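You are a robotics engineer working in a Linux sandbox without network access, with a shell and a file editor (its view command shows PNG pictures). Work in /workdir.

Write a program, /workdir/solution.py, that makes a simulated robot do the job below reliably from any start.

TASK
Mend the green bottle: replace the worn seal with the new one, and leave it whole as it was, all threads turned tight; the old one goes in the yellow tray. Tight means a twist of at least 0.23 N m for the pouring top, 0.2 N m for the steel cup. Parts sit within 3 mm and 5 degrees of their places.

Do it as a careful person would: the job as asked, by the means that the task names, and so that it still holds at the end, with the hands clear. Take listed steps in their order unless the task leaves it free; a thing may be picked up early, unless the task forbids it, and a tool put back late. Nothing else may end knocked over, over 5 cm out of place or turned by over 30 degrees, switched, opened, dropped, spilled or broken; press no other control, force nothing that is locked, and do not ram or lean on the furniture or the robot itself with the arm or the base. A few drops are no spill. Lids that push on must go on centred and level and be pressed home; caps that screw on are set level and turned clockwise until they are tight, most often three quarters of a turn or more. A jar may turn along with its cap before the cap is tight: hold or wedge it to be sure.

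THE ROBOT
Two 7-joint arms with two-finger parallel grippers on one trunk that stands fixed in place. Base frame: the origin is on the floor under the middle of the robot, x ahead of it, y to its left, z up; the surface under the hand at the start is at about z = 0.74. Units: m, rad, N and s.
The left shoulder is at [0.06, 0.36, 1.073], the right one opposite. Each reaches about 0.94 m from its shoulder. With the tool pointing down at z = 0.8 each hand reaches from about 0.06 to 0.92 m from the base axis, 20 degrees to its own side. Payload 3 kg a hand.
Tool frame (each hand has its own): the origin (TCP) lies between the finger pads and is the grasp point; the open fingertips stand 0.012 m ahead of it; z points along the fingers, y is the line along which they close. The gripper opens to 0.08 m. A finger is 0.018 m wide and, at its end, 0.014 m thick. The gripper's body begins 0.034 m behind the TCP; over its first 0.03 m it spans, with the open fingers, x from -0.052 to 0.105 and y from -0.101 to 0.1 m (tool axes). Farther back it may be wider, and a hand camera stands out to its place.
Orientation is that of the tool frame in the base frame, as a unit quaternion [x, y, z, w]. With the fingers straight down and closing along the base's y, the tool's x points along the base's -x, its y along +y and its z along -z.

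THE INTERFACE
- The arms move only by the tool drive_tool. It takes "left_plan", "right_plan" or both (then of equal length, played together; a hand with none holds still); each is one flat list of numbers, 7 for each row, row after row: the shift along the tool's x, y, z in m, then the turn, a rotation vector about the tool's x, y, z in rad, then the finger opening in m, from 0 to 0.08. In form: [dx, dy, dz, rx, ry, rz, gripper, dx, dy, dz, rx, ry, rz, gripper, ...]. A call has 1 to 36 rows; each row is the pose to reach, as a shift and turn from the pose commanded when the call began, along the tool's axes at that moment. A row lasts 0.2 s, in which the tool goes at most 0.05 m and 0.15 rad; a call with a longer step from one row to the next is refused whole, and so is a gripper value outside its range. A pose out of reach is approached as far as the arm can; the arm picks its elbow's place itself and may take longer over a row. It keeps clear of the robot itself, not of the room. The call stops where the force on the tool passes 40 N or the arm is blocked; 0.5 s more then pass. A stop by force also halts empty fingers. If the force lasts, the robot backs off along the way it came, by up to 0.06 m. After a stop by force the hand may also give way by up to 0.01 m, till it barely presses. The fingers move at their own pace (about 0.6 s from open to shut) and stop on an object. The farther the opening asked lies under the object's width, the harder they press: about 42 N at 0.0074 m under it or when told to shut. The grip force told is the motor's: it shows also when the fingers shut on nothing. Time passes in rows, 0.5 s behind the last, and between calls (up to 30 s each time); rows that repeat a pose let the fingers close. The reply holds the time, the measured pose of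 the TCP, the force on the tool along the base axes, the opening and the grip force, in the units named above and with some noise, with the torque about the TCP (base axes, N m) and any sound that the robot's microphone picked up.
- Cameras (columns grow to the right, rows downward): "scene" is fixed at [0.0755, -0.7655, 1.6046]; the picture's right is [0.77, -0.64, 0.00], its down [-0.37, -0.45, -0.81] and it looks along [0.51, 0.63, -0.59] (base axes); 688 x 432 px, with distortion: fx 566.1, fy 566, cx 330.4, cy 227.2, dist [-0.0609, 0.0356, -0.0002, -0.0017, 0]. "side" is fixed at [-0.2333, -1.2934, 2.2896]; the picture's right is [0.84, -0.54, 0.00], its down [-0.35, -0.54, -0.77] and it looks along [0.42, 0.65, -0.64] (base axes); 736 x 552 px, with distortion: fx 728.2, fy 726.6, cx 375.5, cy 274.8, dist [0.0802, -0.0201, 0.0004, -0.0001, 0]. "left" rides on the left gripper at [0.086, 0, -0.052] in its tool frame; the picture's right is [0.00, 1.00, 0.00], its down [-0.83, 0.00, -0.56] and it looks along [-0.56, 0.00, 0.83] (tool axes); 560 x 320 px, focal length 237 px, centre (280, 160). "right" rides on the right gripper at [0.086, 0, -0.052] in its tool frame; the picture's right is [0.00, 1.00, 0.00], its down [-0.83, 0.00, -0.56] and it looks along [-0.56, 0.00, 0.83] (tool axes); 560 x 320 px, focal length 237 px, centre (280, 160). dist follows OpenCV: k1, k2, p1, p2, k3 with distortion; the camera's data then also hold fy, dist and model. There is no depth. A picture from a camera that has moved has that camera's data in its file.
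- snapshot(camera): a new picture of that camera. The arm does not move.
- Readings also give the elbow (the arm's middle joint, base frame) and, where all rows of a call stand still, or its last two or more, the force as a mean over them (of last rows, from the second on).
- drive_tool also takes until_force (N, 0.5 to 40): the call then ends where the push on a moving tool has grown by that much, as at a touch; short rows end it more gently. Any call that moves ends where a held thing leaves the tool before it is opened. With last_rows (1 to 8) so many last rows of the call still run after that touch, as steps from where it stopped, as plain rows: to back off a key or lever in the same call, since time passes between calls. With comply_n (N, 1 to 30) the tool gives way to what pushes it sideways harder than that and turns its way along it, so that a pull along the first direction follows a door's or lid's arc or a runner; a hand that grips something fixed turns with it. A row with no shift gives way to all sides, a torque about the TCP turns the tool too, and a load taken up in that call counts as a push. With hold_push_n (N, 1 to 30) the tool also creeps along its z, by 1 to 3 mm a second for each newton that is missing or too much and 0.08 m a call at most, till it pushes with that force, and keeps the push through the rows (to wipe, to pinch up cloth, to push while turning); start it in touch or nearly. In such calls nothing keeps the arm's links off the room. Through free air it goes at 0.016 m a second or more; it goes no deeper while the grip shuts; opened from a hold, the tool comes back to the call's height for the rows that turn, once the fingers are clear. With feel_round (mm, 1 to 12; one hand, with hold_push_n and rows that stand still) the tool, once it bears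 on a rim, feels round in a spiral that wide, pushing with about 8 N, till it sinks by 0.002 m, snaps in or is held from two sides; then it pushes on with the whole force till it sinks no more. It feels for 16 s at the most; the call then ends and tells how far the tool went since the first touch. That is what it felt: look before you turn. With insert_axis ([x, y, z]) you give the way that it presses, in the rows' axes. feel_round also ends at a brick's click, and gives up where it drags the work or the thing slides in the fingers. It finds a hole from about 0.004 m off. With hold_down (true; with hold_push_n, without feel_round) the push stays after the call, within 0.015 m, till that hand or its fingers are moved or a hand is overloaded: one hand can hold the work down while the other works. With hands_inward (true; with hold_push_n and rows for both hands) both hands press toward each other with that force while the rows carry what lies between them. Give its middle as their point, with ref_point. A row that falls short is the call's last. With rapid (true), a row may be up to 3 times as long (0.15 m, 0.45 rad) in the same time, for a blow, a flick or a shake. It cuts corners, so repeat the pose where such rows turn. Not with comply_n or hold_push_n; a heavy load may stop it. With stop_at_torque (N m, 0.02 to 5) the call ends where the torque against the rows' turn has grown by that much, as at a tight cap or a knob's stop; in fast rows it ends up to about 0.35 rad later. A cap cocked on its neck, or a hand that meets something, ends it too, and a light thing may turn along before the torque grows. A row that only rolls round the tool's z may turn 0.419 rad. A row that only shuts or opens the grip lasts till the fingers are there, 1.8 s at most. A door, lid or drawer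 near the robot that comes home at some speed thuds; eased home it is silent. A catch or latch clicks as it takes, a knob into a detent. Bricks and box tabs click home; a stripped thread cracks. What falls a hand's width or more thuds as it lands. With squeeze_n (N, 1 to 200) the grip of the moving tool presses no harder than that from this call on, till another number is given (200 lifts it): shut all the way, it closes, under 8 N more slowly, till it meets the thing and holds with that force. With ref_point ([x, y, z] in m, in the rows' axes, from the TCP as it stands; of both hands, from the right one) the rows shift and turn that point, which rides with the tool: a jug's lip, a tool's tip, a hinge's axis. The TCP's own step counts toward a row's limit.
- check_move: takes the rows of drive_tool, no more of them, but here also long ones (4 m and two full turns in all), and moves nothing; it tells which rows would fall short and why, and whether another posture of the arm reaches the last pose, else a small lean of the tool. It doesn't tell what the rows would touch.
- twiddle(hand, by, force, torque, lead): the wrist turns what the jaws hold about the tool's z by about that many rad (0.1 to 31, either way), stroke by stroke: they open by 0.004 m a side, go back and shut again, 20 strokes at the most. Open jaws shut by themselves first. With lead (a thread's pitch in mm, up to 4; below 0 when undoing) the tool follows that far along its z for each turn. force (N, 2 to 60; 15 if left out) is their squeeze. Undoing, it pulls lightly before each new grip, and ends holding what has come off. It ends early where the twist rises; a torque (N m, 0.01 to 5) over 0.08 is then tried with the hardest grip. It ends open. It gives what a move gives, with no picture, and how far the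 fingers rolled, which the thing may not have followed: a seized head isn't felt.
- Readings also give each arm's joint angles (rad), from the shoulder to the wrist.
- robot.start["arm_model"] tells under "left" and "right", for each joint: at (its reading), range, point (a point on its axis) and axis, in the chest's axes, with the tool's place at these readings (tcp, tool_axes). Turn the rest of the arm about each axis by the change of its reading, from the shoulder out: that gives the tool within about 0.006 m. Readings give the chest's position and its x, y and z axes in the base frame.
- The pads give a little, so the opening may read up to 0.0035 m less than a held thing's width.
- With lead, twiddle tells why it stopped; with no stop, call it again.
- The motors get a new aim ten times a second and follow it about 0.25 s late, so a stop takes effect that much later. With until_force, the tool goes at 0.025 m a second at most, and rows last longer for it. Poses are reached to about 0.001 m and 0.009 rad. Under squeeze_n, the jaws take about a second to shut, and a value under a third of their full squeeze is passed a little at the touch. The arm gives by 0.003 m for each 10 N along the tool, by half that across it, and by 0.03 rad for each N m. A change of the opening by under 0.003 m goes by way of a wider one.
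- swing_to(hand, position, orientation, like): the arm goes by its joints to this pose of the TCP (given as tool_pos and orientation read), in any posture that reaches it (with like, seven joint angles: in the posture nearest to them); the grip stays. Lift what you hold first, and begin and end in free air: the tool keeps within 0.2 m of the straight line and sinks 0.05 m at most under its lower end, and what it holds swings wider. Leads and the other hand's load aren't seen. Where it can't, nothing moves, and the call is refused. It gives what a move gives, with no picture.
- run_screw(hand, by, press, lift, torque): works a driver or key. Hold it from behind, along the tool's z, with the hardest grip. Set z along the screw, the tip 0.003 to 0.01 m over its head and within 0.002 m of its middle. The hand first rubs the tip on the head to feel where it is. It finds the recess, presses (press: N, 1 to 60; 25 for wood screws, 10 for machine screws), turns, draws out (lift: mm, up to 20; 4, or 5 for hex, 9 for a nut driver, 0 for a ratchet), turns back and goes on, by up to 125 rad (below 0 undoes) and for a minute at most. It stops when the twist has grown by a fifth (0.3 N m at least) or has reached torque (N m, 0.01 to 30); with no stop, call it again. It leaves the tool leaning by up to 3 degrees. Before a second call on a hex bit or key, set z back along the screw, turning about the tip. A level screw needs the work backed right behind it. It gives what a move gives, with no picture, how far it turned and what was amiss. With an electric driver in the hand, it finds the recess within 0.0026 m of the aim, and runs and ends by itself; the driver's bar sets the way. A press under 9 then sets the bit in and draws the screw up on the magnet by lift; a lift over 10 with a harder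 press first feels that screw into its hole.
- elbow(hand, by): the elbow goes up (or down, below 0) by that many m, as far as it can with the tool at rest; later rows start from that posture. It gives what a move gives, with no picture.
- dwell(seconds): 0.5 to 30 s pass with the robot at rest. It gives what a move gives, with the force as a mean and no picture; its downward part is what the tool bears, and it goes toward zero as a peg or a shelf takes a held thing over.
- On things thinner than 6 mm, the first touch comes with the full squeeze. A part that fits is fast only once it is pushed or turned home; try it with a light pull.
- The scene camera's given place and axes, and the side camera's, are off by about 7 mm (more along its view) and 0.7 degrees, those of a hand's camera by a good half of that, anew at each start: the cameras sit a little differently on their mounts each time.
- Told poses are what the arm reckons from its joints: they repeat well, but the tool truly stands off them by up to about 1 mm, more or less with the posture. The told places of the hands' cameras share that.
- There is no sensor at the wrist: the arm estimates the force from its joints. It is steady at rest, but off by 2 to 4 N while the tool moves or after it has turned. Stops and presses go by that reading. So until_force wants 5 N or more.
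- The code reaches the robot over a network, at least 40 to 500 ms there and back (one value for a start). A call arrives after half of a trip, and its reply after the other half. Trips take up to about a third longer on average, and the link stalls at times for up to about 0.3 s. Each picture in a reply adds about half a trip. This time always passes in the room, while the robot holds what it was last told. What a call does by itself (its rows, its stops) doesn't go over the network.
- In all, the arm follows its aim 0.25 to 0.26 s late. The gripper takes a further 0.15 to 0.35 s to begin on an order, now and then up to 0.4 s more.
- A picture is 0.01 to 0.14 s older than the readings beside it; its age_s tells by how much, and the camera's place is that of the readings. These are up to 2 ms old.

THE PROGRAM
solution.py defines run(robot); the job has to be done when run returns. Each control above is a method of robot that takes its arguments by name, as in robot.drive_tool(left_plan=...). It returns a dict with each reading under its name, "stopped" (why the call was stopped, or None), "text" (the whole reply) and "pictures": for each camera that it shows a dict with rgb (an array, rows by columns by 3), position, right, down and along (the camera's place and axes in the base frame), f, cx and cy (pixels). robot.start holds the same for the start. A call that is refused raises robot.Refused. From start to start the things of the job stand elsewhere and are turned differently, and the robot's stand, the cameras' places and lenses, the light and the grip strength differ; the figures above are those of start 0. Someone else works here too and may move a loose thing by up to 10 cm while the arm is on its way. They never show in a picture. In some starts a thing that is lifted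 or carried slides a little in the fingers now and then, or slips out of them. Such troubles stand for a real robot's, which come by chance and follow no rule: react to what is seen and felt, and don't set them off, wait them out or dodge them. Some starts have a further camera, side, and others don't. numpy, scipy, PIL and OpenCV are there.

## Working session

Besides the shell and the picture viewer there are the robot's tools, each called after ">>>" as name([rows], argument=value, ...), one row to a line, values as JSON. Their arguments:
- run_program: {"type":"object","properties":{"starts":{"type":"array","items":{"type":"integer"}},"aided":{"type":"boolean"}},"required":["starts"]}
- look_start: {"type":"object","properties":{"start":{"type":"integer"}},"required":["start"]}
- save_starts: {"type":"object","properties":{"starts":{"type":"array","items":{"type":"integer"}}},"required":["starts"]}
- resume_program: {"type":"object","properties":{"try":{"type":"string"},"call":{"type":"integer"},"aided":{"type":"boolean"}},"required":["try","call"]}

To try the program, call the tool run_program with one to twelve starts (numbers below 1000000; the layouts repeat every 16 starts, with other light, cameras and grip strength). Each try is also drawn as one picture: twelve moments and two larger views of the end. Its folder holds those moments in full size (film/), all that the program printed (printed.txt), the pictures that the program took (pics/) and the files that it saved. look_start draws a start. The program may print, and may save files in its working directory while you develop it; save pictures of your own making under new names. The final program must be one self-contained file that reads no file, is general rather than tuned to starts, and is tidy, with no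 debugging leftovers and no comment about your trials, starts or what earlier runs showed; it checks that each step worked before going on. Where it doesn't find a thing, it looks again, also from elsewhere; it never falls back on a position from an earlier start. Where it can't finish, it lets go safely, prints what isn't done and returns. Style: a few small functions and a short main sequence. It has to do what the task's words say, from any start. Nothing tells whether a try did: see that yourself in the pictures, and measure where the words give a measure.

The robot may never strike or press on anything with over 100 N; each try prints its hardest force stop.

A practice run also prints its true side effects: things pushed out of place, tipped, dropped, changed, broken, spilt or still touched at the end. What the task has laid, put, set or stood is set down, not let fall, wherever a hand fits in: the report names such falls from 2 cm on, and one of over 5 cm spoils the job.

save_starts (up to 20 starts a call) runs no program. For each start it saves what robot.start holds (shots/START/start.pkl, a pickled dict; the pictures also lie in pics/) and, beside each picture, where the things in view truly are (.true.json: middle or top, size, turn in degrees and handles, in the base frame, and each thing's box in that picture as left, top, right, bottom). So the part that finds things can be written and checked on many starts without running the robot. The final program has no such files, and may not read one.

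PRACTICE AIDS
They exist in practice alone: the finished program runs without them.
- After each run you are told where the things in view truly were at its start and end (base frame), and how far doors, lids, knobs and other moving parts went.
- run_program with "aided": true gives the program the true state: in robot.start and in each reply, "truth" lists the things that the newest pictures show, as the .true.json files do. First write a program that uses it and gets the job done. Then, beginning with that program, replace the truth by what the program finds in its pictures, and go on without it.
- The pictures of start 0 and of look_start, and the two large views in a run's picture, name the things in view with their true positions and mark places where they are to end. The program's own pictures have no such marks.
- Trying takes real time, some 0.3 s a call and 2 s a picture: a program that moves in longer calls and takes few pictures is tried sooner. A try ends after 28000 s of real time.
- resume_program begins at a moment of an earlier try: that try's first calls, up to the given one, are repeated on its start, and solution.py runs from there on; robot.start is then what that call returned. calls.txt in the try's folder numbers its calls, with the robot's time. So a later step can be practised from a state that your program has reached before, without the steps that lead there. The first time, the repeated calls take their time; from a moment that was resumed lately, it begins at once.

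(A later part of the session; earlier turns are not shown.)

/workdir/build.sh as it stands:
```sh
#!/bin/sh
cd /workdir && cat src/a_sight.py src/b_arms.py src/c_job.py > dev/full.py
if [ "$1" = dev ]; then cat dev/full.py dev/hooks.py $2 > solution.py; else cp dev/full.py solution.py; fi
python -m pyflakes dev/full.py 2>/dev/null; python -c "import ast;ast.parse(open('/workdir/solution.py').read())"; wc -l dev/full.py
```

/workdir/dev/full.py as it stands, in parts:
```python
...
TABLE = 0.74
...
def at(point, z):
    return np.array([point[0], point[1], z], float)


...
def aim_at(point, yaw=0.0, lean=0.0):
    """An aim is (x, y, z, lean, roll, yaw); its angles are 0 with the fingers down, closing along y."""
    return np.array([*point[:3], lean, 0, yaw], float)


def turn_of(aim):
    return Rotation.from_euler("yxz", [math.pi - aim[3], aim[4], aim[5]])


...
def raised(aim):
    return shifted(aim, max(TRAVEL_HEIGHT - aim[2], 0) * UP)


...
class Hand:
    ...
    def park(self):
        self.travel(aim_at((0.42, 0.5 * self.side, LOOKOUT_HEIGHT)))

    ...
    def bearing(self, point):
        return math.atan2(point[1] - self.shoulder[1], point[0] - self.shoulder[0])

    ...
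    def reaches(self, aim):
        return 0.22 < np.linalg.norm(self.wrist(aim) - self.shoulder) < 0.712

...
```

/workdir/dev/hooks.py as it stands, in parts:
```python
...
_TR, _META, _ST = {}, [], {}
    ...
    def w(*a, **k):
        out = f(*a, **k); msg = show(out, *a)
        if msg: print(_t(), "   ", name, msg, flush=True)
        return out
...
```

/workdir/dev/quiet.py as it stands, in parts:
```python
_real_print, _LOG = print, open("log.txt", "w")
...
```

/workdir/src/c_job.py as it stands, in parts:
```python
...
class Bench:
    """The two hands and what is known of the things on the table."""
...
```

```bash
cd /workdir && ./build.sh && awk 'length>110 {print FILENAME": "FNR": "length}' src/*.py; cat dev/hooks.py; cat dev/quiet.py; cat dev/lg.sh dev/ev.sh; ls runs | tail -30; nproc
```

```text
985 dev/full.py
src/a_sight.py: 233: 115
src/a_sight.py: 242: 111
src/b_arms.py: 12: 117
src/b_arms.py: 186: 117
src/c_job.py: 76: 116
src/c_job.py: 95: 111
src/c_job.py: 120: 115
src/c_job.py: 155: 116
src/c_job.py: 169: 120
src/c_job.py: 171: 113
src/c_job.py: 218: 113
src/c_job.py: 229: 112
src/c_job.py: 276: 116
src/c_job.py: 303: 115
src/c_job.py: 306: 111
src/c_job.py: 317: 111
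src/c_job.py: 383: 115


# ================================================================ dev logging (not in the final program)
import json, sys, time, functools
np.set_printoptions(precision=4, suppress=True, linewidth=170)
_TR, _META, _ST = {}, [], {}
_TN = {"bottle": "vacuum bottle", "neck": "vacuum bottle"}
_HALF = {"new seal": 0.005, "worn seal": 0.005, "pouring top": 0.015, "steel cup": 0.0255, "bottle": 0.0685, "neck": 0.0685 - 0.115}
def _t(): return "%6.1f" % _ST["bench"].worker.readings["time_s"]
def _true(shape):
    t = _TR.get(_TN.get(shape.name, shape.name))
    return None if not t or not t.get("centre") else (np.array(t["centre"]) - _HALF[shape.name] * UP, t.get("tilt"), t.get("yaw"))
def _err(shape, pose):
    t = _true(shape)
    return "" if t is None else "err %s tilt %.1f/%s" % (((pose[:3] - t[0]) * 1e3).round(1), tilt(pose), t[1])
_call = Hand.call
def call(self, control, **a):
    s = _call(self, control, **a); b = _ST["bench"]; r = self.readings
    loads = [_TN.get(h.load.name, h.load.name) for h in (b.worker, b.holder) if h.load]
    for th in r.pop("truth", None) or []:
        n, p = th["name"], th.get("centre")
        if n in _TR and p and _TR[n].get("centre") and n not in loads and np.linalg.norm(np.array(p) - _TR[n]["centre"]) > 0.005:
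            print(_t(), "      ** moved", n, _TR[n]["centre"], "->", p, "tilt", th.get("tilt"))
        _TR[n] = th
    if self.load and _true(self.load) is not None:
        t = _true(self.load); here = self.aim(); rel = turn_of(here).inv().apply(t[0] - here[:3]); old = _ST.get(self.name)
        if old is None or old[2] is not self.load or np.linalg.norm(rel - old[0]) > 0.002 or abs(t[1] - old[1]) > 1:
            print(_t(), "      ++ in hand", self.load.name, (rel * 1e3).round(1), "tilt", t[1], "at", here[:3]); _ST[self.name] = rel, t[1], self.load
    extra = [l.split("; the commanded")[0].replace("the force on the tool changed by as much as was asked", "FORCE")[:200] for l in r["text"].split("\n") if l and not l.startswith(("time_s", "left", "right", "chest", "hardest press", "stops so far"))] if control != "snapshot" else []
    if extra: print(_t(), "      >>", self.name, extra, "F", self.read("ft_force"), "p", self.read("tool_pos"))
    if control == "snapshot":
        f = sys._getframe(); names = []
        while f: names.append(f.f_code.co_name); f = f.f_back
        _META.append(dict(tag="/".join(n for n in names[1:12] if n not in ("call", "shoot", "look", "w", "persist", "run", "_run"))[:60], hand=self.name, t=r["time_s"], p=list(self.read("tool_pos")), q=list(self.read("orientation")), w=float(self.read("grip_width")), truth={k: {x: v.get(x) for x in ("centre", "yaw", "tilt")} for k, v in _TR.items()}))
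        json.dump(_META, open("meta.json", "w"))
    return s
Hand.call = call
def _wrap(name, show, owner=None):
    f = getattr(owner, name) if owner else globals()[name]
    def w(*a, **k):
        out = f(*a, **k); msg = show(out, *a)
        if msg: print(_t(), "   ", name, msg, flush=True)
        return out
    setattr(owner, name, w) if owner else globals().__setitem__(name, w)
_deg = lambda aim: None if aim is None else (np.degrees(aim[[3, 5]]).round(0).tolist())
_wrap("measure", lambda o, sh, *a: "%s %s like %.2f %s" % (sh.name, o[0][:3], o[1], _err(sh, o[0])))
_wrap("spot", lambda o, sh, v, *a: len(v) > 1 and o[1] > 0.33 and "%s %s score %.2f %s" % (sh.name, o[0][:2], o[1], _err(sh, o[0])))
_wrap("find_tray", lambda o, v: "%s true %s" % (None if o is None else o.mean(0)[:2], (_TR.get("scrap tray") or {}).get("top")))
_wrap("see_load", lambda o, h: "%s hang %.1f tilt %.1f %s" % (h.load.name, (h.aim()[2] - o[2]) * 1e3, tilt(o), _err(h.load, o)), Hand)
_wrap("grip", lambda o, h, sh, sq: (not o or sys._getframe(2).f_code.co_name != "regrip") and "%s %s %s w %.4f f %.1f" % (h.name, sh.name, o, h.read("grip_width"), h.read("grip_force")), Hand)
_wrap("best_grip", lambda o, b, h, p, pose, *a: "%s %s %s cost %.2f lean,yaw %s" % (h.name, p.name, pose[:2], o[0], _deg(o[1])))
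_wrap("choose_azimuth", lambda o, b, p: "%.0f (bearing %.0f)" % (math.degrees(o), math.degrees(b.holder.bearing(p))))
_wrap("slide_bottle", lambda o, b, p: "%s" % p[:2])
def _lowered(o, h, pose, place, clear):
    t, bt = _true(h.load), _true(BOTTLE)
    return "%s off %s F %s" % (h.load.name, ((h.aim() - o)[:3] * 1e3).round(1), h.read("ft_force")) + ("" if t is None else " true %s tilt %s to bottle %s" % (t[0], t[1], ((t[0] - bt[0])[:2] * 1e3).round(1)))
_wrap("lower", _lowered)
def _state(b, cap):
    t, bt = _true(cap), _true(BOTTLE)
    return "wound %.0f Tz %.2f %.2f F %s" % (math.degrees(b.fitted[cap]), b.worker.read("wrist_torque")[2], b.holder.read("wrist_torque")[2], b.worker.read("ft_force")) + ("" if t is None else " true z %.4f yaw %s tilt %s bottle z %.4f yaw %s" % (t[0][2], t[2], t[1], bt[0][2], bt[2]))
_wrap("screw", lambda o, b, cap, ang: ("%s %s" % (o, _state(b, cap))) if abs(ang) > 0.2 else _ST.setdefault("nips", []).append(round(b.holder.aim()[5] * 1e3)))
_wrap("nip", lambda o, b, cap: "%.2f %s %s" % (o, [round(b.holder.aim()[5] * 1e3) - v for v in _ST.pop("nips")], _state(b, cap)))
_persist = persist
def persist(bench, step, *parts):
    _ST["bench"] = bench; print(_t(), "STEP", step.__name__, [p.name for p in parts], "cpu %.0f" % time.process_time(), flush=True)
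    return _persist(bench, step, *parts)

_real_print, _LOG = print, open("log.txt", "w")
def print(*a, **k):
    _real_print(*a, file=_LOG, flush=True)
    s = " ".join(str(x) for x in a)
    if any(w in s for w in ("DROP", "RESULT", "Not done", "bears", "mended")): _real_print(s[:150], flush=True)
#!/bin/sh
# condensed log
(cat $1/log.txt 2>/dev/null || cat $1/printed.txt) | grep -v "hardest press" | sed -e "s/the commanded pose.*']/']/; s/the commanded pose.*\"\]/]/; s/stopped in row/row/; s/the force on the tool changed by as much as was asked/FORCE/; s/the torque grew by the amount asked/TORQUE/; s/  */ /g" | cut -c1-190
#!/bin/sh
# unusual events
for d in "$@"; do echo "== $d"; (cat $d/log.txt 2>/dev/null || cat $d/printed.txt) | grep "DROP\|Trying\|leant\|left the tool\|since the first touch\|Not done\|bears\|thud\|sound\|crack\|Traceback\|Error" | sed 's/  */ /g' | cut -c1-170 | uniq; done
014_start15
014_start2
014_start4
014_start5
015_start11
015_start2
016_start33
016_start34
016_start35
016_start38
016_start39
016_start40
016_start41
016_start42
016_start43
016_start44
016_start45
016_start46
017_start48
017_start49
017_start50
017_start51
017_start52
017_start53
018_start54
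018_start55
018_start56
018_start57
018_start58
018_start60
2
```

>>> run_program(starts=[100,101,102,103,104,105,106,107,108,109,110,111], aided=false)

```text
start 100: the program ran to its end; ended at 522 s after 322 calls; force stops 0; side effects: none; picture: runs/019_start100/film.png
truly, at the start (base frame, m): vacuum bottle middle [0.565, -0.084, 0.808], turned -72.0 degrees; new seal middle [0.684, -0.124, 0.745], turned -178.0 degrees; steel cup middle [0.565, -0.084, 0.881], turned -72.0 degrees; scrap tray top [0.698, -0.013, 0.744], turned -176.0 degrees; seal card middle [0.692, -0.229, 0.743], turned -93.0 degrees; yellow baby t-shirt middle [0.723, -0.529, 0.763], its own corners (two of the hem, then the upper outer ends) [[0.779, -0.578, 0.775], [0.627, -0.58, 0.742], [0.709, -0.434, 0.741], [0.798, -0.561, 0.767]], the middle of its top edge [0.79, -0.575, 0.742], 25% lying open; yellow tray middle [0.698, -0.013, 0.751], turned -176.0 degrees
truly, at the end (base frame, m): vacuum bottle middle [0.565, -0.086, 0.808], turned -78.0 degrees; new seal middle [0.565, -0.086, 0.86], turned 52.0 degrees; steel cup middle [0.565, -0.086, 0.881], turned -7.0 degrees; worn seal middle [0.697, -0.015, 0.749], turned -34.0 degrees; scrap tray top [0.699, -0.014, 0.744], turned -176.0 degrees; seal card middle [0.692, -0.229, 0.743], turned -93.0 degrees; yellow tray middle [0.699, -0.014, 0.751], turned -176.0 degrees; leaflet middle [0.907, -0.104, 0.873], turned -92.0 degrees
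The pouring top bears a twist of 0.47 N m.
The steel cup bears a twist of 0.75 N m.
The bottle is mended.

start 101: the program ran to its end; ended at 501 s after 320 calls; force stops 0; side effects: none; picture: runs/019_start101/film.png
truly, at the start (base frame, m): vacuum bottle middle [0.648, -0.043, 0.808], turned -64.0 degrees; new seal middle [0.715, -0.311, 0.745], turned 12.0 degrees; steel cup middle [0.648, -0.043, 0.881], turned -64.0 degrees; scrap tray top [0.671, 0.165, 0.744], turned -67.0 degrees; yellow tray middle [0.671, 0.165, 0.751], turned -67.0 degrees
truly, at the end (base frame, m): vacuum bottle middle [0.647, -0.042, 0.808], turned -61.0 degrees; new seal middle [0.647, -0.042, 0.86], turned -1.0 degrees; steel cup middle [0.647, -0.042, 0.881], turned -14.0 degrees; worn seal middle [0.67, 0.165, 0.749], turned 43.0 degrees; scrap tray top [0.672, 0.165, 0.744], turned -67.0 degrees; seal card middle [0.637, -0.166, 0.743], turned -97.0 degrees; leaflet middle [0.887, 0.013, 0.873], turned -88.0 degrees; yellow tray middle [0.672, 0.165, 0.751], turned -67.0 degrees; yellow baby t-shirt middle [0.723, -0.479, 0.763], its own corners (two of the hem, then the upper outer ends) [[0.779, -0.528, 0.775], [0.627, -0.53, 0.742], [0.709, -0.384, 0.741], [0.798, -0.511, 0.767]], the middle of its top edge [0.79, -0.525, 0.742], 25% lying open; red baby t-shirt middle [0.723, 0.467, 0.76], its own corners (two of the hem, then the upper outer ends) [[0.679, 0.488, 0.741], [0.711, 0.485, 0.742], [0.661, 0.498, 0.743], [0.754, 0.413, 0.741]], the middle of its top edge [0.73, 0.536, 0.742], 28% lying open
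The pouring top bears a twist of 0.45 N m.
The steel cup bears a twist of 0.64 N m.
The bottle is mended.

start 102: the program ran to its end; ended at 578 s after 327 calls; force stops 0; side effects: none; picture: runs/019_start102/film.png
truly, at the start (base frame, m): vacuum bottle middle [0.754, -0.048, 0.808], turned -107.0 degrees; new seal middle [0.822, -0.195, 0.745], turned -106.0 degrees; steel cup middle [0.754, -0.048, 0.881], turned -107.0 degrees; scrap tray top [0.756, 0.123, 0.744], turned -93.0 degrees; seal card middle [0.786, -0.283, 0.743], turned -99.0 degrees
truly, at the end (base frame, m): vacuum bottle middle [0.756, -0.048, 0.808], turned -102.0 degrees; new seal middle [0.756, -0.048, 0.86], turned 31.0 degrees; steel cup middle [0.756, -0.048, 0.881], turned -58.0 degrees; worn seal middle [0.756, 0.123, 0.749], turned -5.0 degrees; scrap tray top [0.756, 0.123, 0.744], turned -93.0 degrees; seal card middle [0.786, -0.283, 0.743], turned -99.0 degrees; leaflet middle [0.973, -0.029, 0.873], turned -89.0 degrees; yellow tray middle [0.756, 0.123, 0.751], turned -93.0 degrees
The pouring top bears a twist of 0.46 N m.
The steel cup bears a twist of 0.54 N m.
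The bottle is mended.

start 103: the program ran to its end; ended at 578 s after 338 calls; force stops 0; side effects: none; picture: runs/019_start103/film.png
truly, at the start (base frame, m): vacuum bottle middle [0.741, 0.053, 0.808], turned -50.0 degrees; new seal middle [0.583, -0.045, 0.745], turned -92.0 degrees; steel cup middle [0.741, 0.053, 0.881], turned -50.0 degrees; scrap tray top [0.662, 0.213, 0.744], turned -84.0 degrees; yellow tray middle [0.662, 0.213, 0.751], turned -84.0 degrees; seal card middle [0.67, -0.161, 0.743], turned -116.0 degrees; red baby t-shirt middle [0.723, 0.517, 0.76], its own corners (two of the hem, then the upper outer ends) [[0.679, 0.538, 0.741], [0.711, 0.534, 0.742], [0.661, 0.547, 0.743], [0.754, 0.463, 0.741]], the middle of its top edge [0.731, 0.586, 0.742], 28% lying open; leaflet middle [0.909, 0.06, 0.873], turned -86.0 degrees
truly, at the end (base frame, m): vacuum bottle middle [0.74, 0.052, 0.808], turned -54.0 degrees; new seal middle [0.739, 0.051, 0.86], turned -142.0 degrees; steel cup middle [0.74, 0.052, 0.881], turned -2.0 degrees; worn seal middle [0.664, 0.213, 0.749], turned 25.0 degrees; scrap tray top [0.663, 0.212, 0.744], turned -84.0 degrees; leaflet middle [0.909, 0.06, 0.873], turned -86.0 degrees; seal card middle [0.67, -0.161, 0.743], turned -116.0 degrees; yellow tray middle [0.663, 0.212, 0.751], turned -84.0 degrees; red baby t-shirt middle [0.723, 0.517, 0.76], its own corners (two of the hem, then the upper outer ends) [[0.679, 0.538, 0.741], [0.711, 0.534, 0.742], [0.661, 0.547, 0.743], [0.754, 0.463, 0.741]], the middle of its top edge [0.731, 0.586, 0.742], 28% lying open
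Trying again: the new seal lies 0.077 m from where it was.
The pouring top bears a twist of 0.43 N m.
The steel cup bears a twist of 0.55 N m.
The bottle is mended.

start 104: the program ran to its end; ended at 493 s after 326 calls; force stops 0; side effects: none; picture: runs/019_start104/film.png
truly, at the start (base frame, m): vacuum bottle middle [0.77, 0.065, 0.808], turned -51.0 degrees; new seal middle [0.788, -0.198, 0.751], turned -151.0 degrees; steel cup middle [0.77, 0.065, 0.881], turned -51.0 degrees; scrap tray top [0.771, 0.193, 0.744], turned -90.0 degrees; seal card middle [0.751, -0.2, 0.743], turned -111.0 degrees
truly, at the end (base frame, m): vacuum bottle middle [0.771, 0.065, 0.808], turned -50.0 degrees; new seal middle [0.771, 0.064, 0.86], turned 177.0 degrees; steel cup middle [0.771, 0.065, 0.881], turned -2.0 degrees; worn seal middle [0.772, 0.194, 0.749], turned 106.0 degrees; scrap tray top [0.771, 0.193, 0.744], turned -90.0 degrees; yellow tray middle [0.771, 0.193, 0.751], turned -90.0 degrees; leaflet middle [0.968, -0.083, 0.873], turned -96.0 degrees; seal card middle [0.751, -0.2, 0.743], turned -111.0 degrees
The pouring top bears a twist of 0.45 N m.
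The steel cup bears a twist of 0.50 N m.
The bottle is mended.

start 105: the program ran to its end; ended at 593 s after 321 calls; force stops 0; side effects: none; picture: runs/019_start105/film.png
truly, at the start (base frame, m): vacuum bottle middle [0.613, -0.037, 0.808], turned -108.0 degrees; new seal middle [0.829, -0.087, 0.745], turned -86.0 degrees; steel cup middle [0.613, -0.037, 0.881], turned -108.0 degrees; scrap tray top [0.779, 0.209, 0.744], turned -121.0 degrees; yellow tray middle [0.779, 0.209, 0.751], turned -121.0 degrees; seal card middle [0.736, -0.151, 0.743], turned -90.0 degrees
truly, at the end (base frame, m): vacuum bottle middle [0.615, -0.037, 0.808], turned -101.0 degrees; new seal middle [0.615, -0.037, 0.86], turned -24.0 degrees; steel cup middle [0.615, -0.037, 0.881], turned -60.0 degrees; worn seal middle [0.778, 0.21, 0.749], turned -51.0 degrees; scrap tray top [0.779, 0.209, 0.744], turned -121.0 degrees; seal card middle [0.736, -0.151, 0.743], turned -90.0 degrees; yellow tray middle [0.779, 0.209, 0.751], turned -121.0 degrees; leaflet middle [0.984, 0.02, 0.873], turned -93.0 degrees
The pouring top bears a twist of 0.55 N m.
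The steel cup bears a twist of 0.72 N m.
The bottle is mended.

start 106: the program ran to its end; ended at 909 s after 517 calls; force stops 0; side effects: none; picture: runs/019_start106/film.png
truly, at the start (base frame, m): vacuum bottle middle [0.591, 0.067, 0.808], turned -123.0 degrees; new seal middle [0.736, 0.016, 0.745], turned -147.0 degrees; steel cup middle [0.591, 0.067, 0.881], turned -123.0 degrees; scrap tray top [0.662, 0.198, 0.744], turned -100.0 degrees; yellow tray middle [0.662, 0.198, 0.751], turned -100.0 degrees; seal card middle [0.695, -0.199, 0.743], turned -90.0 degrees; red baby t-shirt middle [0.723, 0.467, 0.76], its own corners (two of the hem, then the upper outer ends) [[0.679, 0.488, 0.741], [0.711, 0.484, 0.742], [0.661, 0.497, 0.743], [0.754, 0.413, 0.741]], the middle of its top edge [0.731, 0.536, 0.742], 28% lying open; leaflet middle [0.894, -0.06, 0.873], turned -92.0 degrees
truly, at the end (base frame, m): 
Trying again: the left hand was stopped: stopped in row 7 (left hand): the held thing left the tool; the commanded pose is now the measured one.
Trying again: the pouring top hangs askew in the fingers.
Trying again: the pouring top hangs askew in the fingers.
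Trying again: the pouring top doesn't go down on its seat.
Trying again: the pouring top doesn't go down on its seat.
Trying again: the pouring top hangs askew in the fingers.
Trying again: the pouring top lies 0.088 m from where it was.
Trying again: the pouring top doesn't go down on its seat.
Trying again: the pouring top doesn't go down on its seat.
Trying again: the left hand was stopped: stopped in row 2 (left hand): the held thing left the tool; the commanded pose is now the measured one.
Trying again: the pouring top hangs askew in the fingers.
Trying again: the pouring top hangs askew in the fingers.
Not done: screw on the pouring top; screw on the steel cup

start 107: the program ran to its end; ended at 494 s after 322 calls; force stops 0; side effects: none; picture: runs/019_start107/film.png
truly, at the start (base frame, m): vacuum bottle middle [0.644, -0.071, 0.808], turned -95.0 degrees; new seal middle [0.78, -0.002, 0.745], turned -176.0 degrees; steel cup middle [0.644, -0.071, 0.881], turned -95.0 degrees; scrap tray top [0.695, 0.124, 0.744], turned -125.0 degrees; seal card middle [0.699, -0.23, 0.743], turned -92.0 degrees; yellow baby t-shirt middle [0.773, -0.53, 0.763], its own corners (two of the hem, then the upper outer ends) [[0.829, -0.578, 0.775], [0.677, -0.58, 0.742], [0.759, -0.434, 0.741], [0.848, -0.561, 0.767]], the middle of its top edge [0.839, -0.575, 0.742], 25% lying open; yellow tray middle [0.695, 0.124, 0.751], turned -125.0 degrees
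truly, at the end (base frame, m): vacuum bottle middle [0.643, -0.071, 0.808], turned -96.0 degrees; new seal middle [0.643, -0.071, 0.86], turned 86.0 degrees; steel cup middle [0.643, -0.071, 0.881], turned -46.0 degrees; worn seal middle [0.695, 0.125, 0.749], turned -50.0 degrees; scrap tray top [0.695, 0.123, 0.744], turned -125.0 degrees; seal card middle [0.699, -0.23, 0.743], turned -92.0 degrees; yellow tray middle [0.695, 0.123, 0.751], turned -125.0 degrees; leaflet middle [0.923, 0.001, 0.873], turned -90.0 degrees
The pouring top bears a twist of 0.53 N m.
The steel cup bears a twist of 0.65 N m.
The bottle is mended.

start 108: the program ran to its end; ended at 467 s after 319 calls; force stops 0; side effects: none; picture: runs/019_start108/film.png
truly, at the start (base frame, m): vacuum bottle middle [0.735, 0.092, 0.808], turned -163.0 degrees; new seal middle [0.702, -0.164, 0.751], turned 79.0 degrees; steel cup middle [0.735, 0.092, 0.881], turned -163.0 degrees; scrap tray top [0.766, 0.234, 0.744], turned -88.0 degrees; seal card middle [0.74, -0.174, 0.743], turned -61.0 degrees; yellow baby t-shirt middle [0.823, -0.429, 0.763], its own corners (two of the hem, then the upper outer ends) [[0.879, -0.478, 0.775], [0.727, -0.48, 0.742], [0.809, -0.334, 0.741], [0.898, -0.461, 0.767]], the middle of its top edge [0.89, -0.475, 0.742], 25% lying open; yellow tray middle [0.766, 0.234, 0.751], turned -88.0 degrees
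truly, at the end (base frame, m): vacuum bottle middle [0.733, 0.092, 0.808], turned -164.0 degrees; steel cup middle [0.733, 0.092, 0.881], turned -114.0 degrees; worn seal middle [0.764, 0.233, 0.749], turned -86.0 degrees; scrap tray top [0.766, 0.234, 0.744], turned -88.0 degrees; seal card middle [0.739, -0.173, 0.743], turned -61.0 degrees; leaflet middle [0.99, 0.042, 0.873], turned -95.0 degrees; yellow tray middle [0.766, 0.234, 0.751], turned -88.0 degrees
The pouring top bears a twist of 0.60 N m.
The steel cup bears a twist of 0.47 N m.
The bottle is mended.

start 109: the program ran to its end; ended at 829 s after 503 calls; force stops 0; side effects: none; picture: runs/019_start109/film.png
truly, at the start (base frame, m): vacuum bottle middle [0.706, 0.011, 0.808], turned -30.0 degrees; new seal middle [0.749, -0.117, 0.745], turned 86.0 degrees; steel cup middle [0.706, 0.011, 0.881], turned -30.0 degrees; scrap tray top [0.626, 0.137, 0.744], turned -81.0 degrees; red baby t-shirt middle [0.723, 0.417, 0.76], its own corners (two of the hem, then the upper outer ends) [[0.679, 0.438, 0.741], [0.711, 0.435, 0.742], [0.661, 0.448, 0.743], [0.754, 0.363, 0.741]], the middle of its top edge [0.73, 0.486, 0.742], 28% lying open; seal card middle [0.632, -0.259, 0.743], turned -95.0 degrees; yellow tray middle [0.626, 0.137, 0.751], turned -81.0 degrees; leaflet middle [0.899, -0.149, 0.873], turned -90.0 degrees
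truly, at the end (base frame, m): vacuum bottle middle [0.703, 0.012, 0.808], turned -33.0 degrees; new seal middle [0.703, 0.011, 0.86], turned 147.0 degrees; steel cup middle [0.703, 0.012, 0.881], turned 28.0 degrees; worn seal middle [0.626, 0.137, 0.749], turned 54.0 degrees; scrap tray top [0.626, 0.136, 0.744], turned -81.0 degrees; leaflet middle [0.899, -0.149, 0.873], turned -90.0 degrees; yellow tray middle [0.626, 0.136, 0.751], turned -81.0 degrees; seal card middle [0.632, -0.259, 0.743], turned -95.0 degrees; red baby t-shirt middle [0.723, 0.417, 0.76], its own corners (two of the hem, then the upper outer ends) [[0.679, 0.438, 0.741], [0.711, 0.435, 0.742], [0.661, 0.448, 0.743], [0.754, 0.363, 0.741]], the middle of its top edge [0.73, 0.486, 0.742], 28% lying open
Trying again: the right hand was stopped: stopped in row 24 (right hand): the held thing left the tool; the commanded pose is now the measured one.
The pouring top bears a twist of 0.58 N m.
Trying again: the steel cup lies 0.061 m from where it was.
The steel cup bears a twist of 0.53 N m.
Trying again: the bottle has shifted in the hand.
The steel cup bears a twist of 0.54 N m.
The bottle is mended.

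start 110: the program ran to its end; ended at 509 s after 332 calls; force stops 0; side effects: none; picture: runs/019_start110/film.png
truly, at the start (base frame, m): vacuum bottle middle [0.751, -0.073, 0.808], turned -109.0 degrees; new seal middle [0.686, -0.234, 0.75], turned -24.0 degrees; steel cup middle [0.751, -0.073, 0.881], turned -109.0 degrees; scrap tray top [0.775, 0.1, 0.744], turned 14.0 degrees; yellow tray middle [0.775, 0.1, 0.751], turned 14.0 degrees; seal card middle [0.736, -0.229, 0.743], turned -97.0 degrees
truly, at the end (base frame, m): vacuum bottle middle [0.75, -0.072, 0.808], turned -108.0 degrees; new seal middle [0.75, -0.073, 0.86], turned -169.0 degrees; steel cup middle [0.75, -0.072, 0.881], turned -47.0 degrees; worn seal middle [0.771, 0.1, 0.749], turned -29.0 degrees; scrap tray top [0.773, 0.098, 0.744], turned 14.0 degrees; seal card middle [0.736, -0.229, 0.743], turned -98.0 degrees; yellow tray middle [0.773, 0.098, 0.751], turned 14.0 degrees; leaflet middle [0.99, -0.002, 0.873], turned -91.0 degrees; yellow baby t-shirt middle [0.823, -0.48, 0.763], its own corners (two of the hem, then the upper outer ends) [[0.879, -0.528, 0.775], [0.727, -0.53, 0.742], [0.809, -0.384, 0.741], [0.898, -0.511, 0.767]], the middle of its top edge [0.889, -0.525, 0.742], 25% lying open
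Trying again: the new seal lies 0.055 m from where it was.
The pouring top bears a twist of 0.43 N m.
The steel cup bears a twist of 0.42 N m.
The bottle is mended.

start 111: the program ran to its end; ended at 631 s after 350 calls; force stops 0; side effects: none; picture: runs/019_start111/film.png
truly, at the start (base frame, m): vacuum bottle middle [0.747, -0.025, 0.808], turned -45.0 degrees; new seal middle [0.767, -0.285, 0.745], turned -96.0 degrees; steel cup middle [0.747, -0.025, 0.881], turned -45.0 degrees; scrap tray top [0.6, -0.041, 0.744], turned -7.0 degrees; seal card middle [0.639, -0.275, 0.743], turned -88.0 degrees; yellow tray middle [0.6, -0.041, 0.751], turned -7.0 degrees; red baby t-shirt middle [0.723, 0.417, 0.76], its own corners (two of the hem, then the upper outer ends) [[0.679, 0.438, 0.741], [0.711, 0.434, 0.742], [0.661, 0.447, 0.743], [0.754, 0.363, 0.741]], the middle of its top edge [0.731, 0.486, 0.742], 28% lying open
truly, at the end (base frame, m): vacuum bottle middle [0.747, -0.025, 0.808], turned -34.0 degrees; new seal middle [0.747, -0.025, 0.86], turned -121.0 degrees; steel cup middle [0.747, -0.025, 0.881], turned -8.0 degrees; worn seal middle [0.599, -0.041, 0.749], turned -53.0 degrees; scrap tray top [0.6, -0.041, 0.744], turned -7.0 degrees; leaflet middle [0.915, -0.025, 0.873], turned -90.0 degrees; yellow tray middle [0.6, -0.041, 0.751], turned -7.0 degrees; seal card middle [0.639, -0.275, 0.743], turned -88.0 degrees; red baby t-shirt middle [0.723, 0.417, 0.76], its own corners (two of the hem, then the upper outer ends) [[0.679, 0.438, 0.741], [0.711, 0.434, 0.742], [0.661, 0.447, 0.743], [0.754, 0.363, 0.741]], the middle of its top edge [0.731, 0.486, 0.742], 28% lying open
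The pouring top bears a twist of 0.44 N m.
Trying again: the steel cup lies 0.048 m from where it was.
The steel cup bears a twist of 0.72 N m.
The bottle is mended.
```

View /workdir/runs/019_start106/film.png

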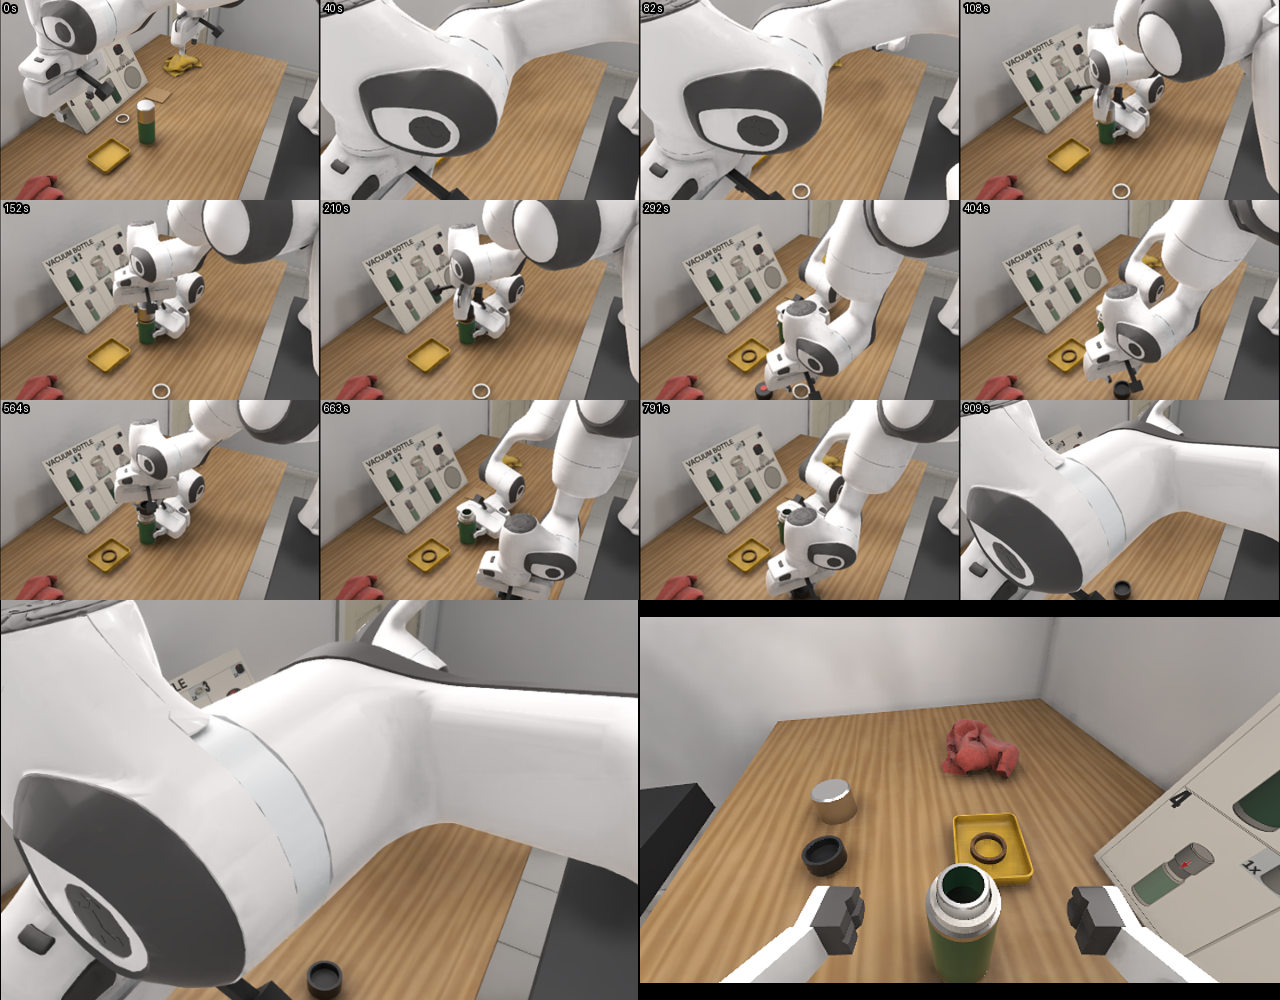

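```bash
cd /workdir; ls runs/019_start106 runs/019_start106/pics | head -150; cat runs/019_start106/printed.txt | head -40; sed -n 1,5p runs/019_start106/calls.txt
```

```text
runs/019_start106:
calls.txt
film
film.png
pics
printed.txt
solution.py

runs/019_start106/pics:
000_left.json
000_left.png
000_right.json
000_right.png
000_scene.json
000_scene.png
000_side.json
000_side.png
006_left.json
006_left.png
009_left.json
009_left.png
013_left.json
013_left.png
019_right.json
019_right.png
023_right.json
023_right.png
026_right.json
026_right.png
036_left.json
036_left.png
039_left.json
039_left.png
047_left.json
047_left.png
054_left.json
054_left.png
064_right.json
064_right.png
067_right.json
067_right.png
075_left.json
075_left.png
116_left.json
116_left.png
123_left.json
123_left.png
127_left.json
127_left.png
165_left.json
165_left.png
172_left.json
172_left.png
177_left.json
177_left.png
186_left.json
186_left.png
189_left.json
189_left.png
196_left.json
196_left.png
200_left.json
200_left.png
204_left.json
204_left.png
208_left.json
208_left.png
214_left.json
214_left.png
221_left.json
221_left.png
225_left.json
225_left.png
229_left.json
229_left.png
233_left.json
233_left.png
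244_left.json
244_left.png
247_left.json
247_left.png
250_left.json
250_left.png
256_left.json
256_left.png
261_left.json
261_left.png
264_left.json
264_left.png
271_left.json
271_left.png
275_left.json
275_left.png
282_left.json
282_left.png
286_left.json
286_left.png
290_left.json
290_left.png
293_left.json
293_left.png
300_left.json
300_left.png
304_left.json
304_left.png
310_left.json
310_left.png
315_left.json
315_left.png
319_left.json
319_left.png
322_left.json
322_left.png
328_left.json
328_left.png
337_left.json
337_left.png
343_left.json
343_left.png
348_left.json
348_left.png
354_left.json
354_left.png
357_left.json
357_left.png
363_left.json
363_left.png
371_left.json
371_left.png
377_left.json
377_left.png
382_left.json
382_left.png
387_left.json
387_left.png
390_left.json
390_left.png
396_left.json
396_left.png
400_left.json
400_left.png
406_left.json
406_left.png
411_left.json
411_left.png
415_left.json
415_left.png
421_left.json
421_left.png
425_left.json
Trying again: the left hand was stopped: stopped in row 7 (left hand): the held thing left the tool; the commanded pose is now the measured one.
Trying again: the pouring top hangs askew in the fingers.
Trying again: the pouring top hangs askew in the fingers.
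Trying again: the pouring top doesn't go down on its seat.
Trying again: the pouring top doesn't go down on its seat.
Trying again: the pouring top hangs askew in the fingers.
Trying again: the pouring top lies 0.088 m from where it was.
Trying again: the pouring top doesn't go down on its seat.
Trying again: the pouring top doesn't go down on its seat.
Trying again: the left hand was stopped: stopped in row 2 (left hand): the held thing left the tool; the commanded pose is now the measured one.
Trying again: the pouring top hangs askew in the fingers.
Trying again: the pouring top hangs askew in the fingers.
Not done: screw on the pouring top; screw on the steel cup
1 2.9 s drive_tool
2 3.7 s drive_tool
3 6.0 s drive_tool
4 7.3 s dwell
5 7.4 s snapshot
```

```bash
cd /workdir && python - <<'E'
import cv2, numpy as np
ids=[247,250,256,261,264,271,275,282,286,290,293,300]
ims=[]
for i in ids:
    im=cv2.imread(f'runs/019_start106/pics/{i:03d}_left.png'); cv2.putText(im,str(i),(5,20),0,0.7,(255,255,255),2); ims.append(im)
cv2.imwrite('/tmp/m.png',np.vstack([np.hstack(ims[i:i+3]) for i in range(0,12,3)]))
E
sed -n 240,305p runs/019_start106/calls.txt | tr '\n' ';'; cat dev/e_drop.py; cat dev/e_odd.py
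```

```text
240 402.6 s drive_tool;241 403.9 s dwell;242 404.1 s snapshot;243 405.9 s drive_tool;244 409.2 s drive_tool;245 410.4 s dwell;246 410.6 s snapshot;247 412.0 s drive_tool;248 415.3 s drive_tool;249 416.5 s dwell;250 416.7 s snapshot;251 418.1 s drive_tool;252 419.3 s dwell;253 419.6 s snapshot;254 422.9 s drive_tool;255 424.7 s drive_tool;256 425.9 s drive_tool;257 428.9 s drive_tool;258 430.1 s dwell;259 430.3 s snapshot;260 432.3 s drive_tool;261 435.1 s drive_tool;262 436.3 s dwell;263 436.5 s snapshot;264 438.4 s drive_tool;265 440.9 s drive_tool;266 442.5 s drive_tool;267 444.0 s drive_tool;268 445.2 s dwell;269 445.4 s snapshot;270 447.0 s drive_tool;271 450.4 s drive_tool;272 451.6 s dwell;273 451.8 s snapshot;274 453.2 s drive_tool;275 456.1 s drive_tool;276 457.3 s dwell;277 457.5 s snapshot;278 459.0 s drive_tool;279 460.2 s dwell;280 460.4 s snapshot;281 463.7 s drive_tool;282 465.4 s drive_tool;283 466.7 s drive_tool;284 469.6 s drive_tool;285 470.8 s dwell;286 471.0 s snapshot;287 472.7 s drive_tool;288 474.3 s drive_tool;289 491.6 s drive_tool;290 493.7 s drive_tool;291 498.3 s drive_tool;292 499.5 s dwell;293 499.7 s snapshot;294 501.6 s drive_tool;295 503.4 s drive_tool;296 505.0 s drive_tool;297 506.6 s drive_tool;298 507.8 s dwell;299 508.0 s snapshot;300 509.8 s drive_tool;301 515.6 s drive_tool;302 516.5 s drive_tool;303 517.7 s dwell;304 517.9 s snapshot;305 519.4 s drive_tool;
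# ---- forced drops
import random as _rnd
_call2 = Hand.call
def call(self, control, **a):
    plan = a.get(self.name + "_plan"); b = _ST["bench"]
    if "rng" not in _ST: _ST["rng"] = _rnd.Random(str(self.robot.start["right_tool_pos"]) + str(self.robot.start["pictures"]["left"]["rgb"][5, :9]) + SALT); _ST["drops"] = 0
    rng = _ST["rng"]; part = self.load
    names = []; f = sys._getframe()
    while f: names.append(f.f_code.co_name); f = f.f_back
    if plan and part and part is not BOTTLE and plan[-1] == 0 and "travel" in names and len(plan) >= 35 and _ST["drops"] < MAXDROPS and b.mishaps == 0 and rng.random() < PDROP[part.name]:
        n = len(plan) // 7; k = rng.randrange(0, n - 2); rows = np.array(plan).reshape(n, 7)[:k + 3].copy()
        rows[k:, 6] = 2 * part.radius + 0.005; _ST["drops"] += 1; here = self.aim()
        self.load = None; _call2(self, control, **{self.name + "_plan": rows.ravel().tolist()})
        _call2(self, "dwell", seconds=1.0)
        print(_t(), "DROP", part.name, "row", k, "/", n, "from", here[:3], "at", self.aim()[:3], "->", _TR[part.name].get("centre"), "tilt", _TR[part.name].get("tilt"))
        _call2(self, control, **{self.name + "_plan": [0, 0, 0, 0, 0, 0, 0.0]}); self.load = part
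        self.readings["stopped"] = "forced: the held thing left the tool"
        return self.readings["stopped"]
    return _call2(self, control, **a)
Hand.call = call
SALT, MAXDROPS = "a", 8
PDROP = {"new seal": 0.5, "worn seal": 0.7, "pouring top": 0.7, "steel cup": 0.7}
_real_print, _LOG = print, open("log.txt", "w")
def print(*a, **k):
    _real_print(*a, file=_LOG, flush=True)
    s = " ".join(str(x) for x in a)
    if any(w in s for w in ("DROP", "Not done", "bears", "mended")): _real_print(s[:150], flush=True)

import random as _rnd
def run(robot):
    bench = Bench(robot); w = bench.worker
    rng = _rnd.Random(str(robot.start["pictures"]["left"]["rgb"][5, :9]))
    for _, *step in STEPS[:4]:
        if not persist(bench, *step): return
    def drop(bench, part, where):
        hold_bottle(bench); take_level(bench, part); w.travel(where())
        w.open(opening_for(part)); w.call("dwell", seconds=1.5); w.grip(part, 20); w.load = part
        print(_t(), "DROP", part.name, "at", w.aim()[:3], "->", _TR[part.name].get("centre"), "tilt", _TR[part.name].get("tilt"))
    def over_rim():
        k = rng.randrange(4); s = rng.random(); p = bench.tray[k] * s + bench.tray[k - 1] * (1 - s)
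        p = p + unit(p - bench.tray.mean(0)) * rng.uniform(-0.018, 0.012)
        return aim_at(at(p, TRAVEL_HEIGHT), w.aim()[5])
    def over_neck():
        return aim_at(at(bench.loose[BOTTLE][:3] + rng.uniform(0.003, 0.03) * heading(rng.uniform(0, 6.3)), rng.uniform(0.905, 0.96)), bench.work_yaw())
    for part, where, step in [(WORN_SEAL, over_rim, discard)] * 3 + [(NEW_SEAL, over_neck, put_on)] * 3:
        if not persist(bench, lambda b, p: drop(b, p, where), part): return
        first = [True]
        def again(b, p):
            if first: first.pop(); raise Mishap("forced")
            step(b, p)
        ok = persist(bench, again, part)
        print(_t(), "RESULT", ok, bench.mishaps, _TR[part.name].get("centre"), _TR[part.name].get("tilt"))
        if not ok and part is NEW_SEAL: break
        if not ok: bench.loose[part] = None; persist(bench, free_hands); return
    persist(bench, stand_clear)
```

View /tmp/m.png

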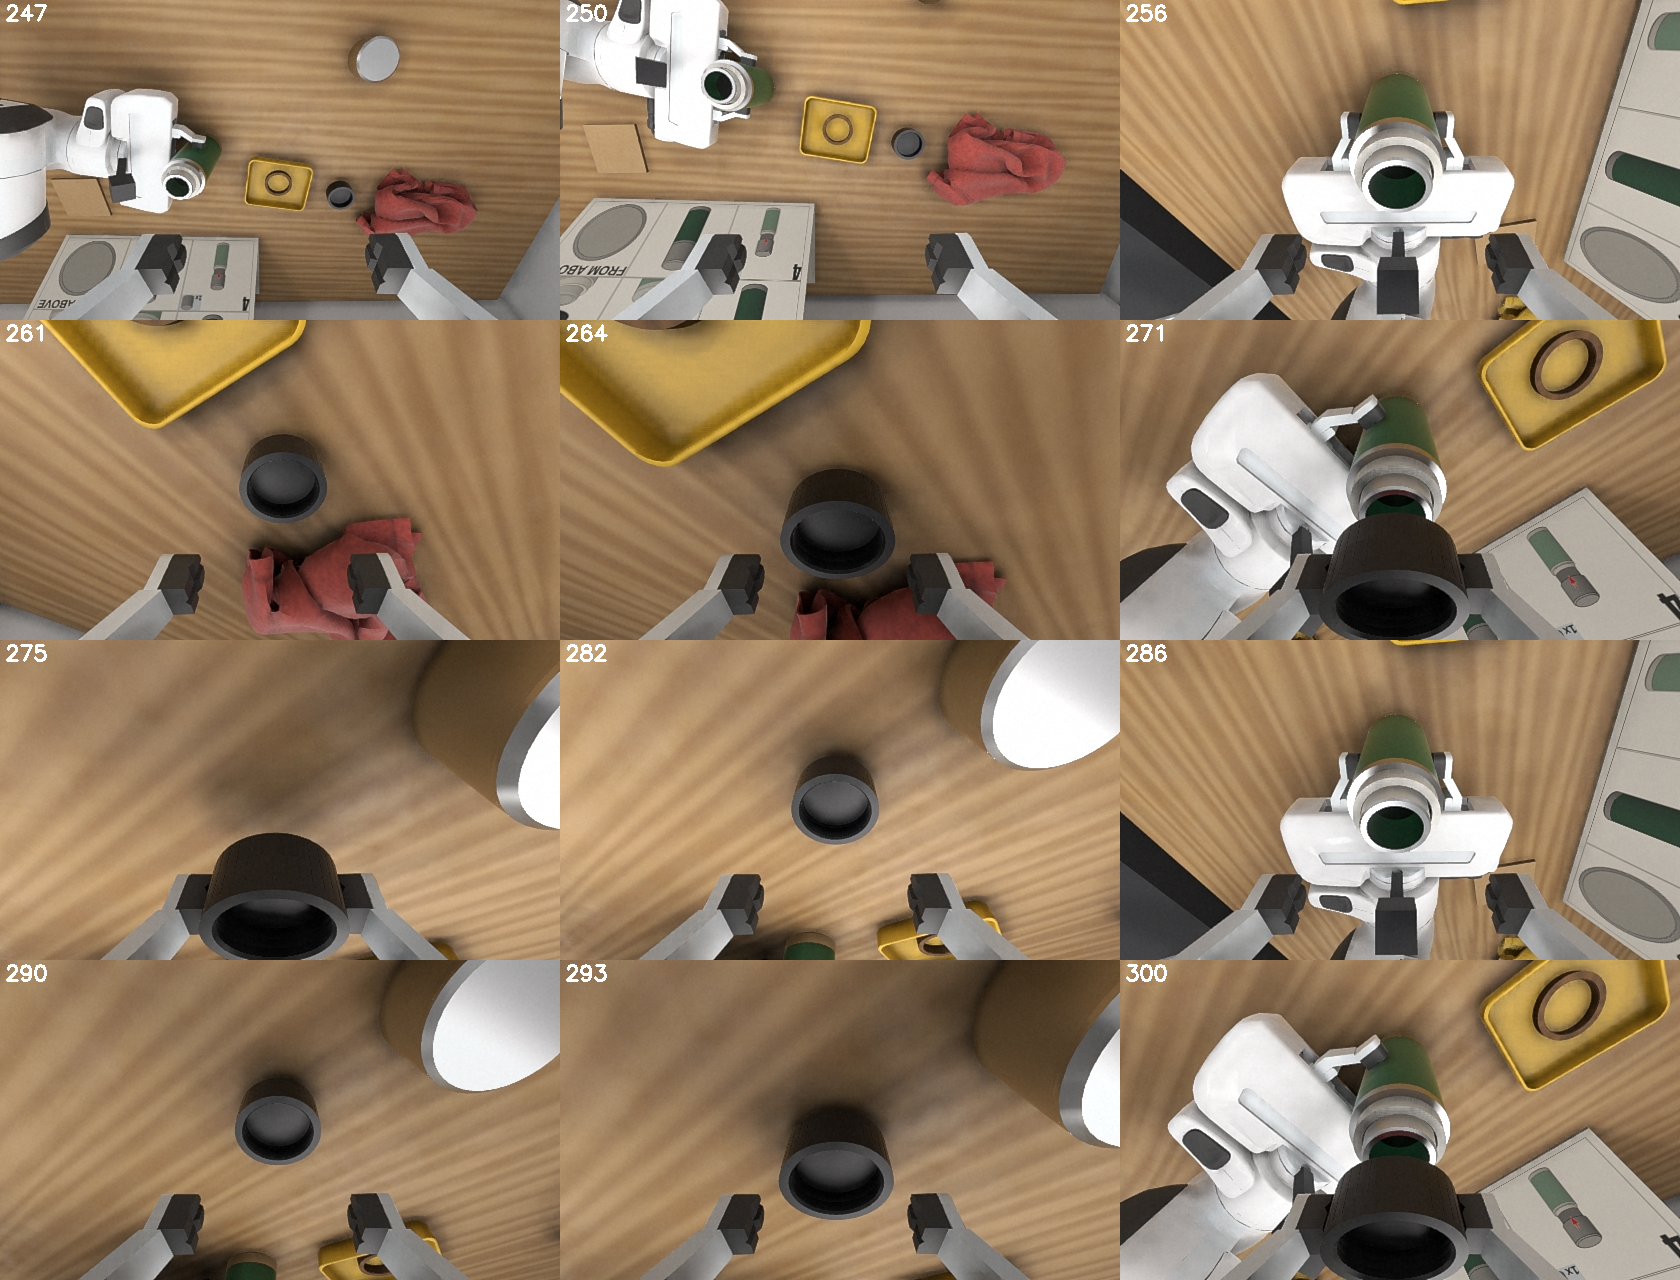

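```bash
cd /workdir && cp -r src dev/src_019 && cat > dev/e_lean.py <<'E'

def run(robot):
    bench = Bench(robot); _ST["bench"] = bench; w = bench.worker
    w.park()
    here = w.aim(); into = turn_of(here).inv()
    first = True
    for place in [(0.42, 0.14), (0.44, 0.3), (0.55, 0.22), (0.62, 0.38)]:
        for lean in (-1.02, 0.45):
            line = []
            for swing in range(-120, 211, 30):
                yaw = w.bearing(place) - math.radians(swing)
                aim = aim_at(at(place, TABLE + 0.025), yaw, lean)
                rows = list(np.linspace(here, raised(aim), 12)[1:]) + list(np.linspace(raised(aim), aim, 5)[1:])
                plan = [float(n) for r in rows for n in (*into.apply(r[:3] - here[:3]), *(into * turn_of(r)).as_rotvec(), 0.08)]
                try: t = robot.check_move(left_plan=plan)["text"]
                except robot.Refused as e: t = "REF " + str(e)
                t = " ".join(l for l in t.split("\n") if not l.startswith(("time_s", "left_", "right_", "chest")))
                _real_print(place, lean, swing, w.reaches(aim), t[:170])
E
./build.sh dev "dev/quiet.py dev/e_lean.py"
```

```text
985 dev/full.py
```

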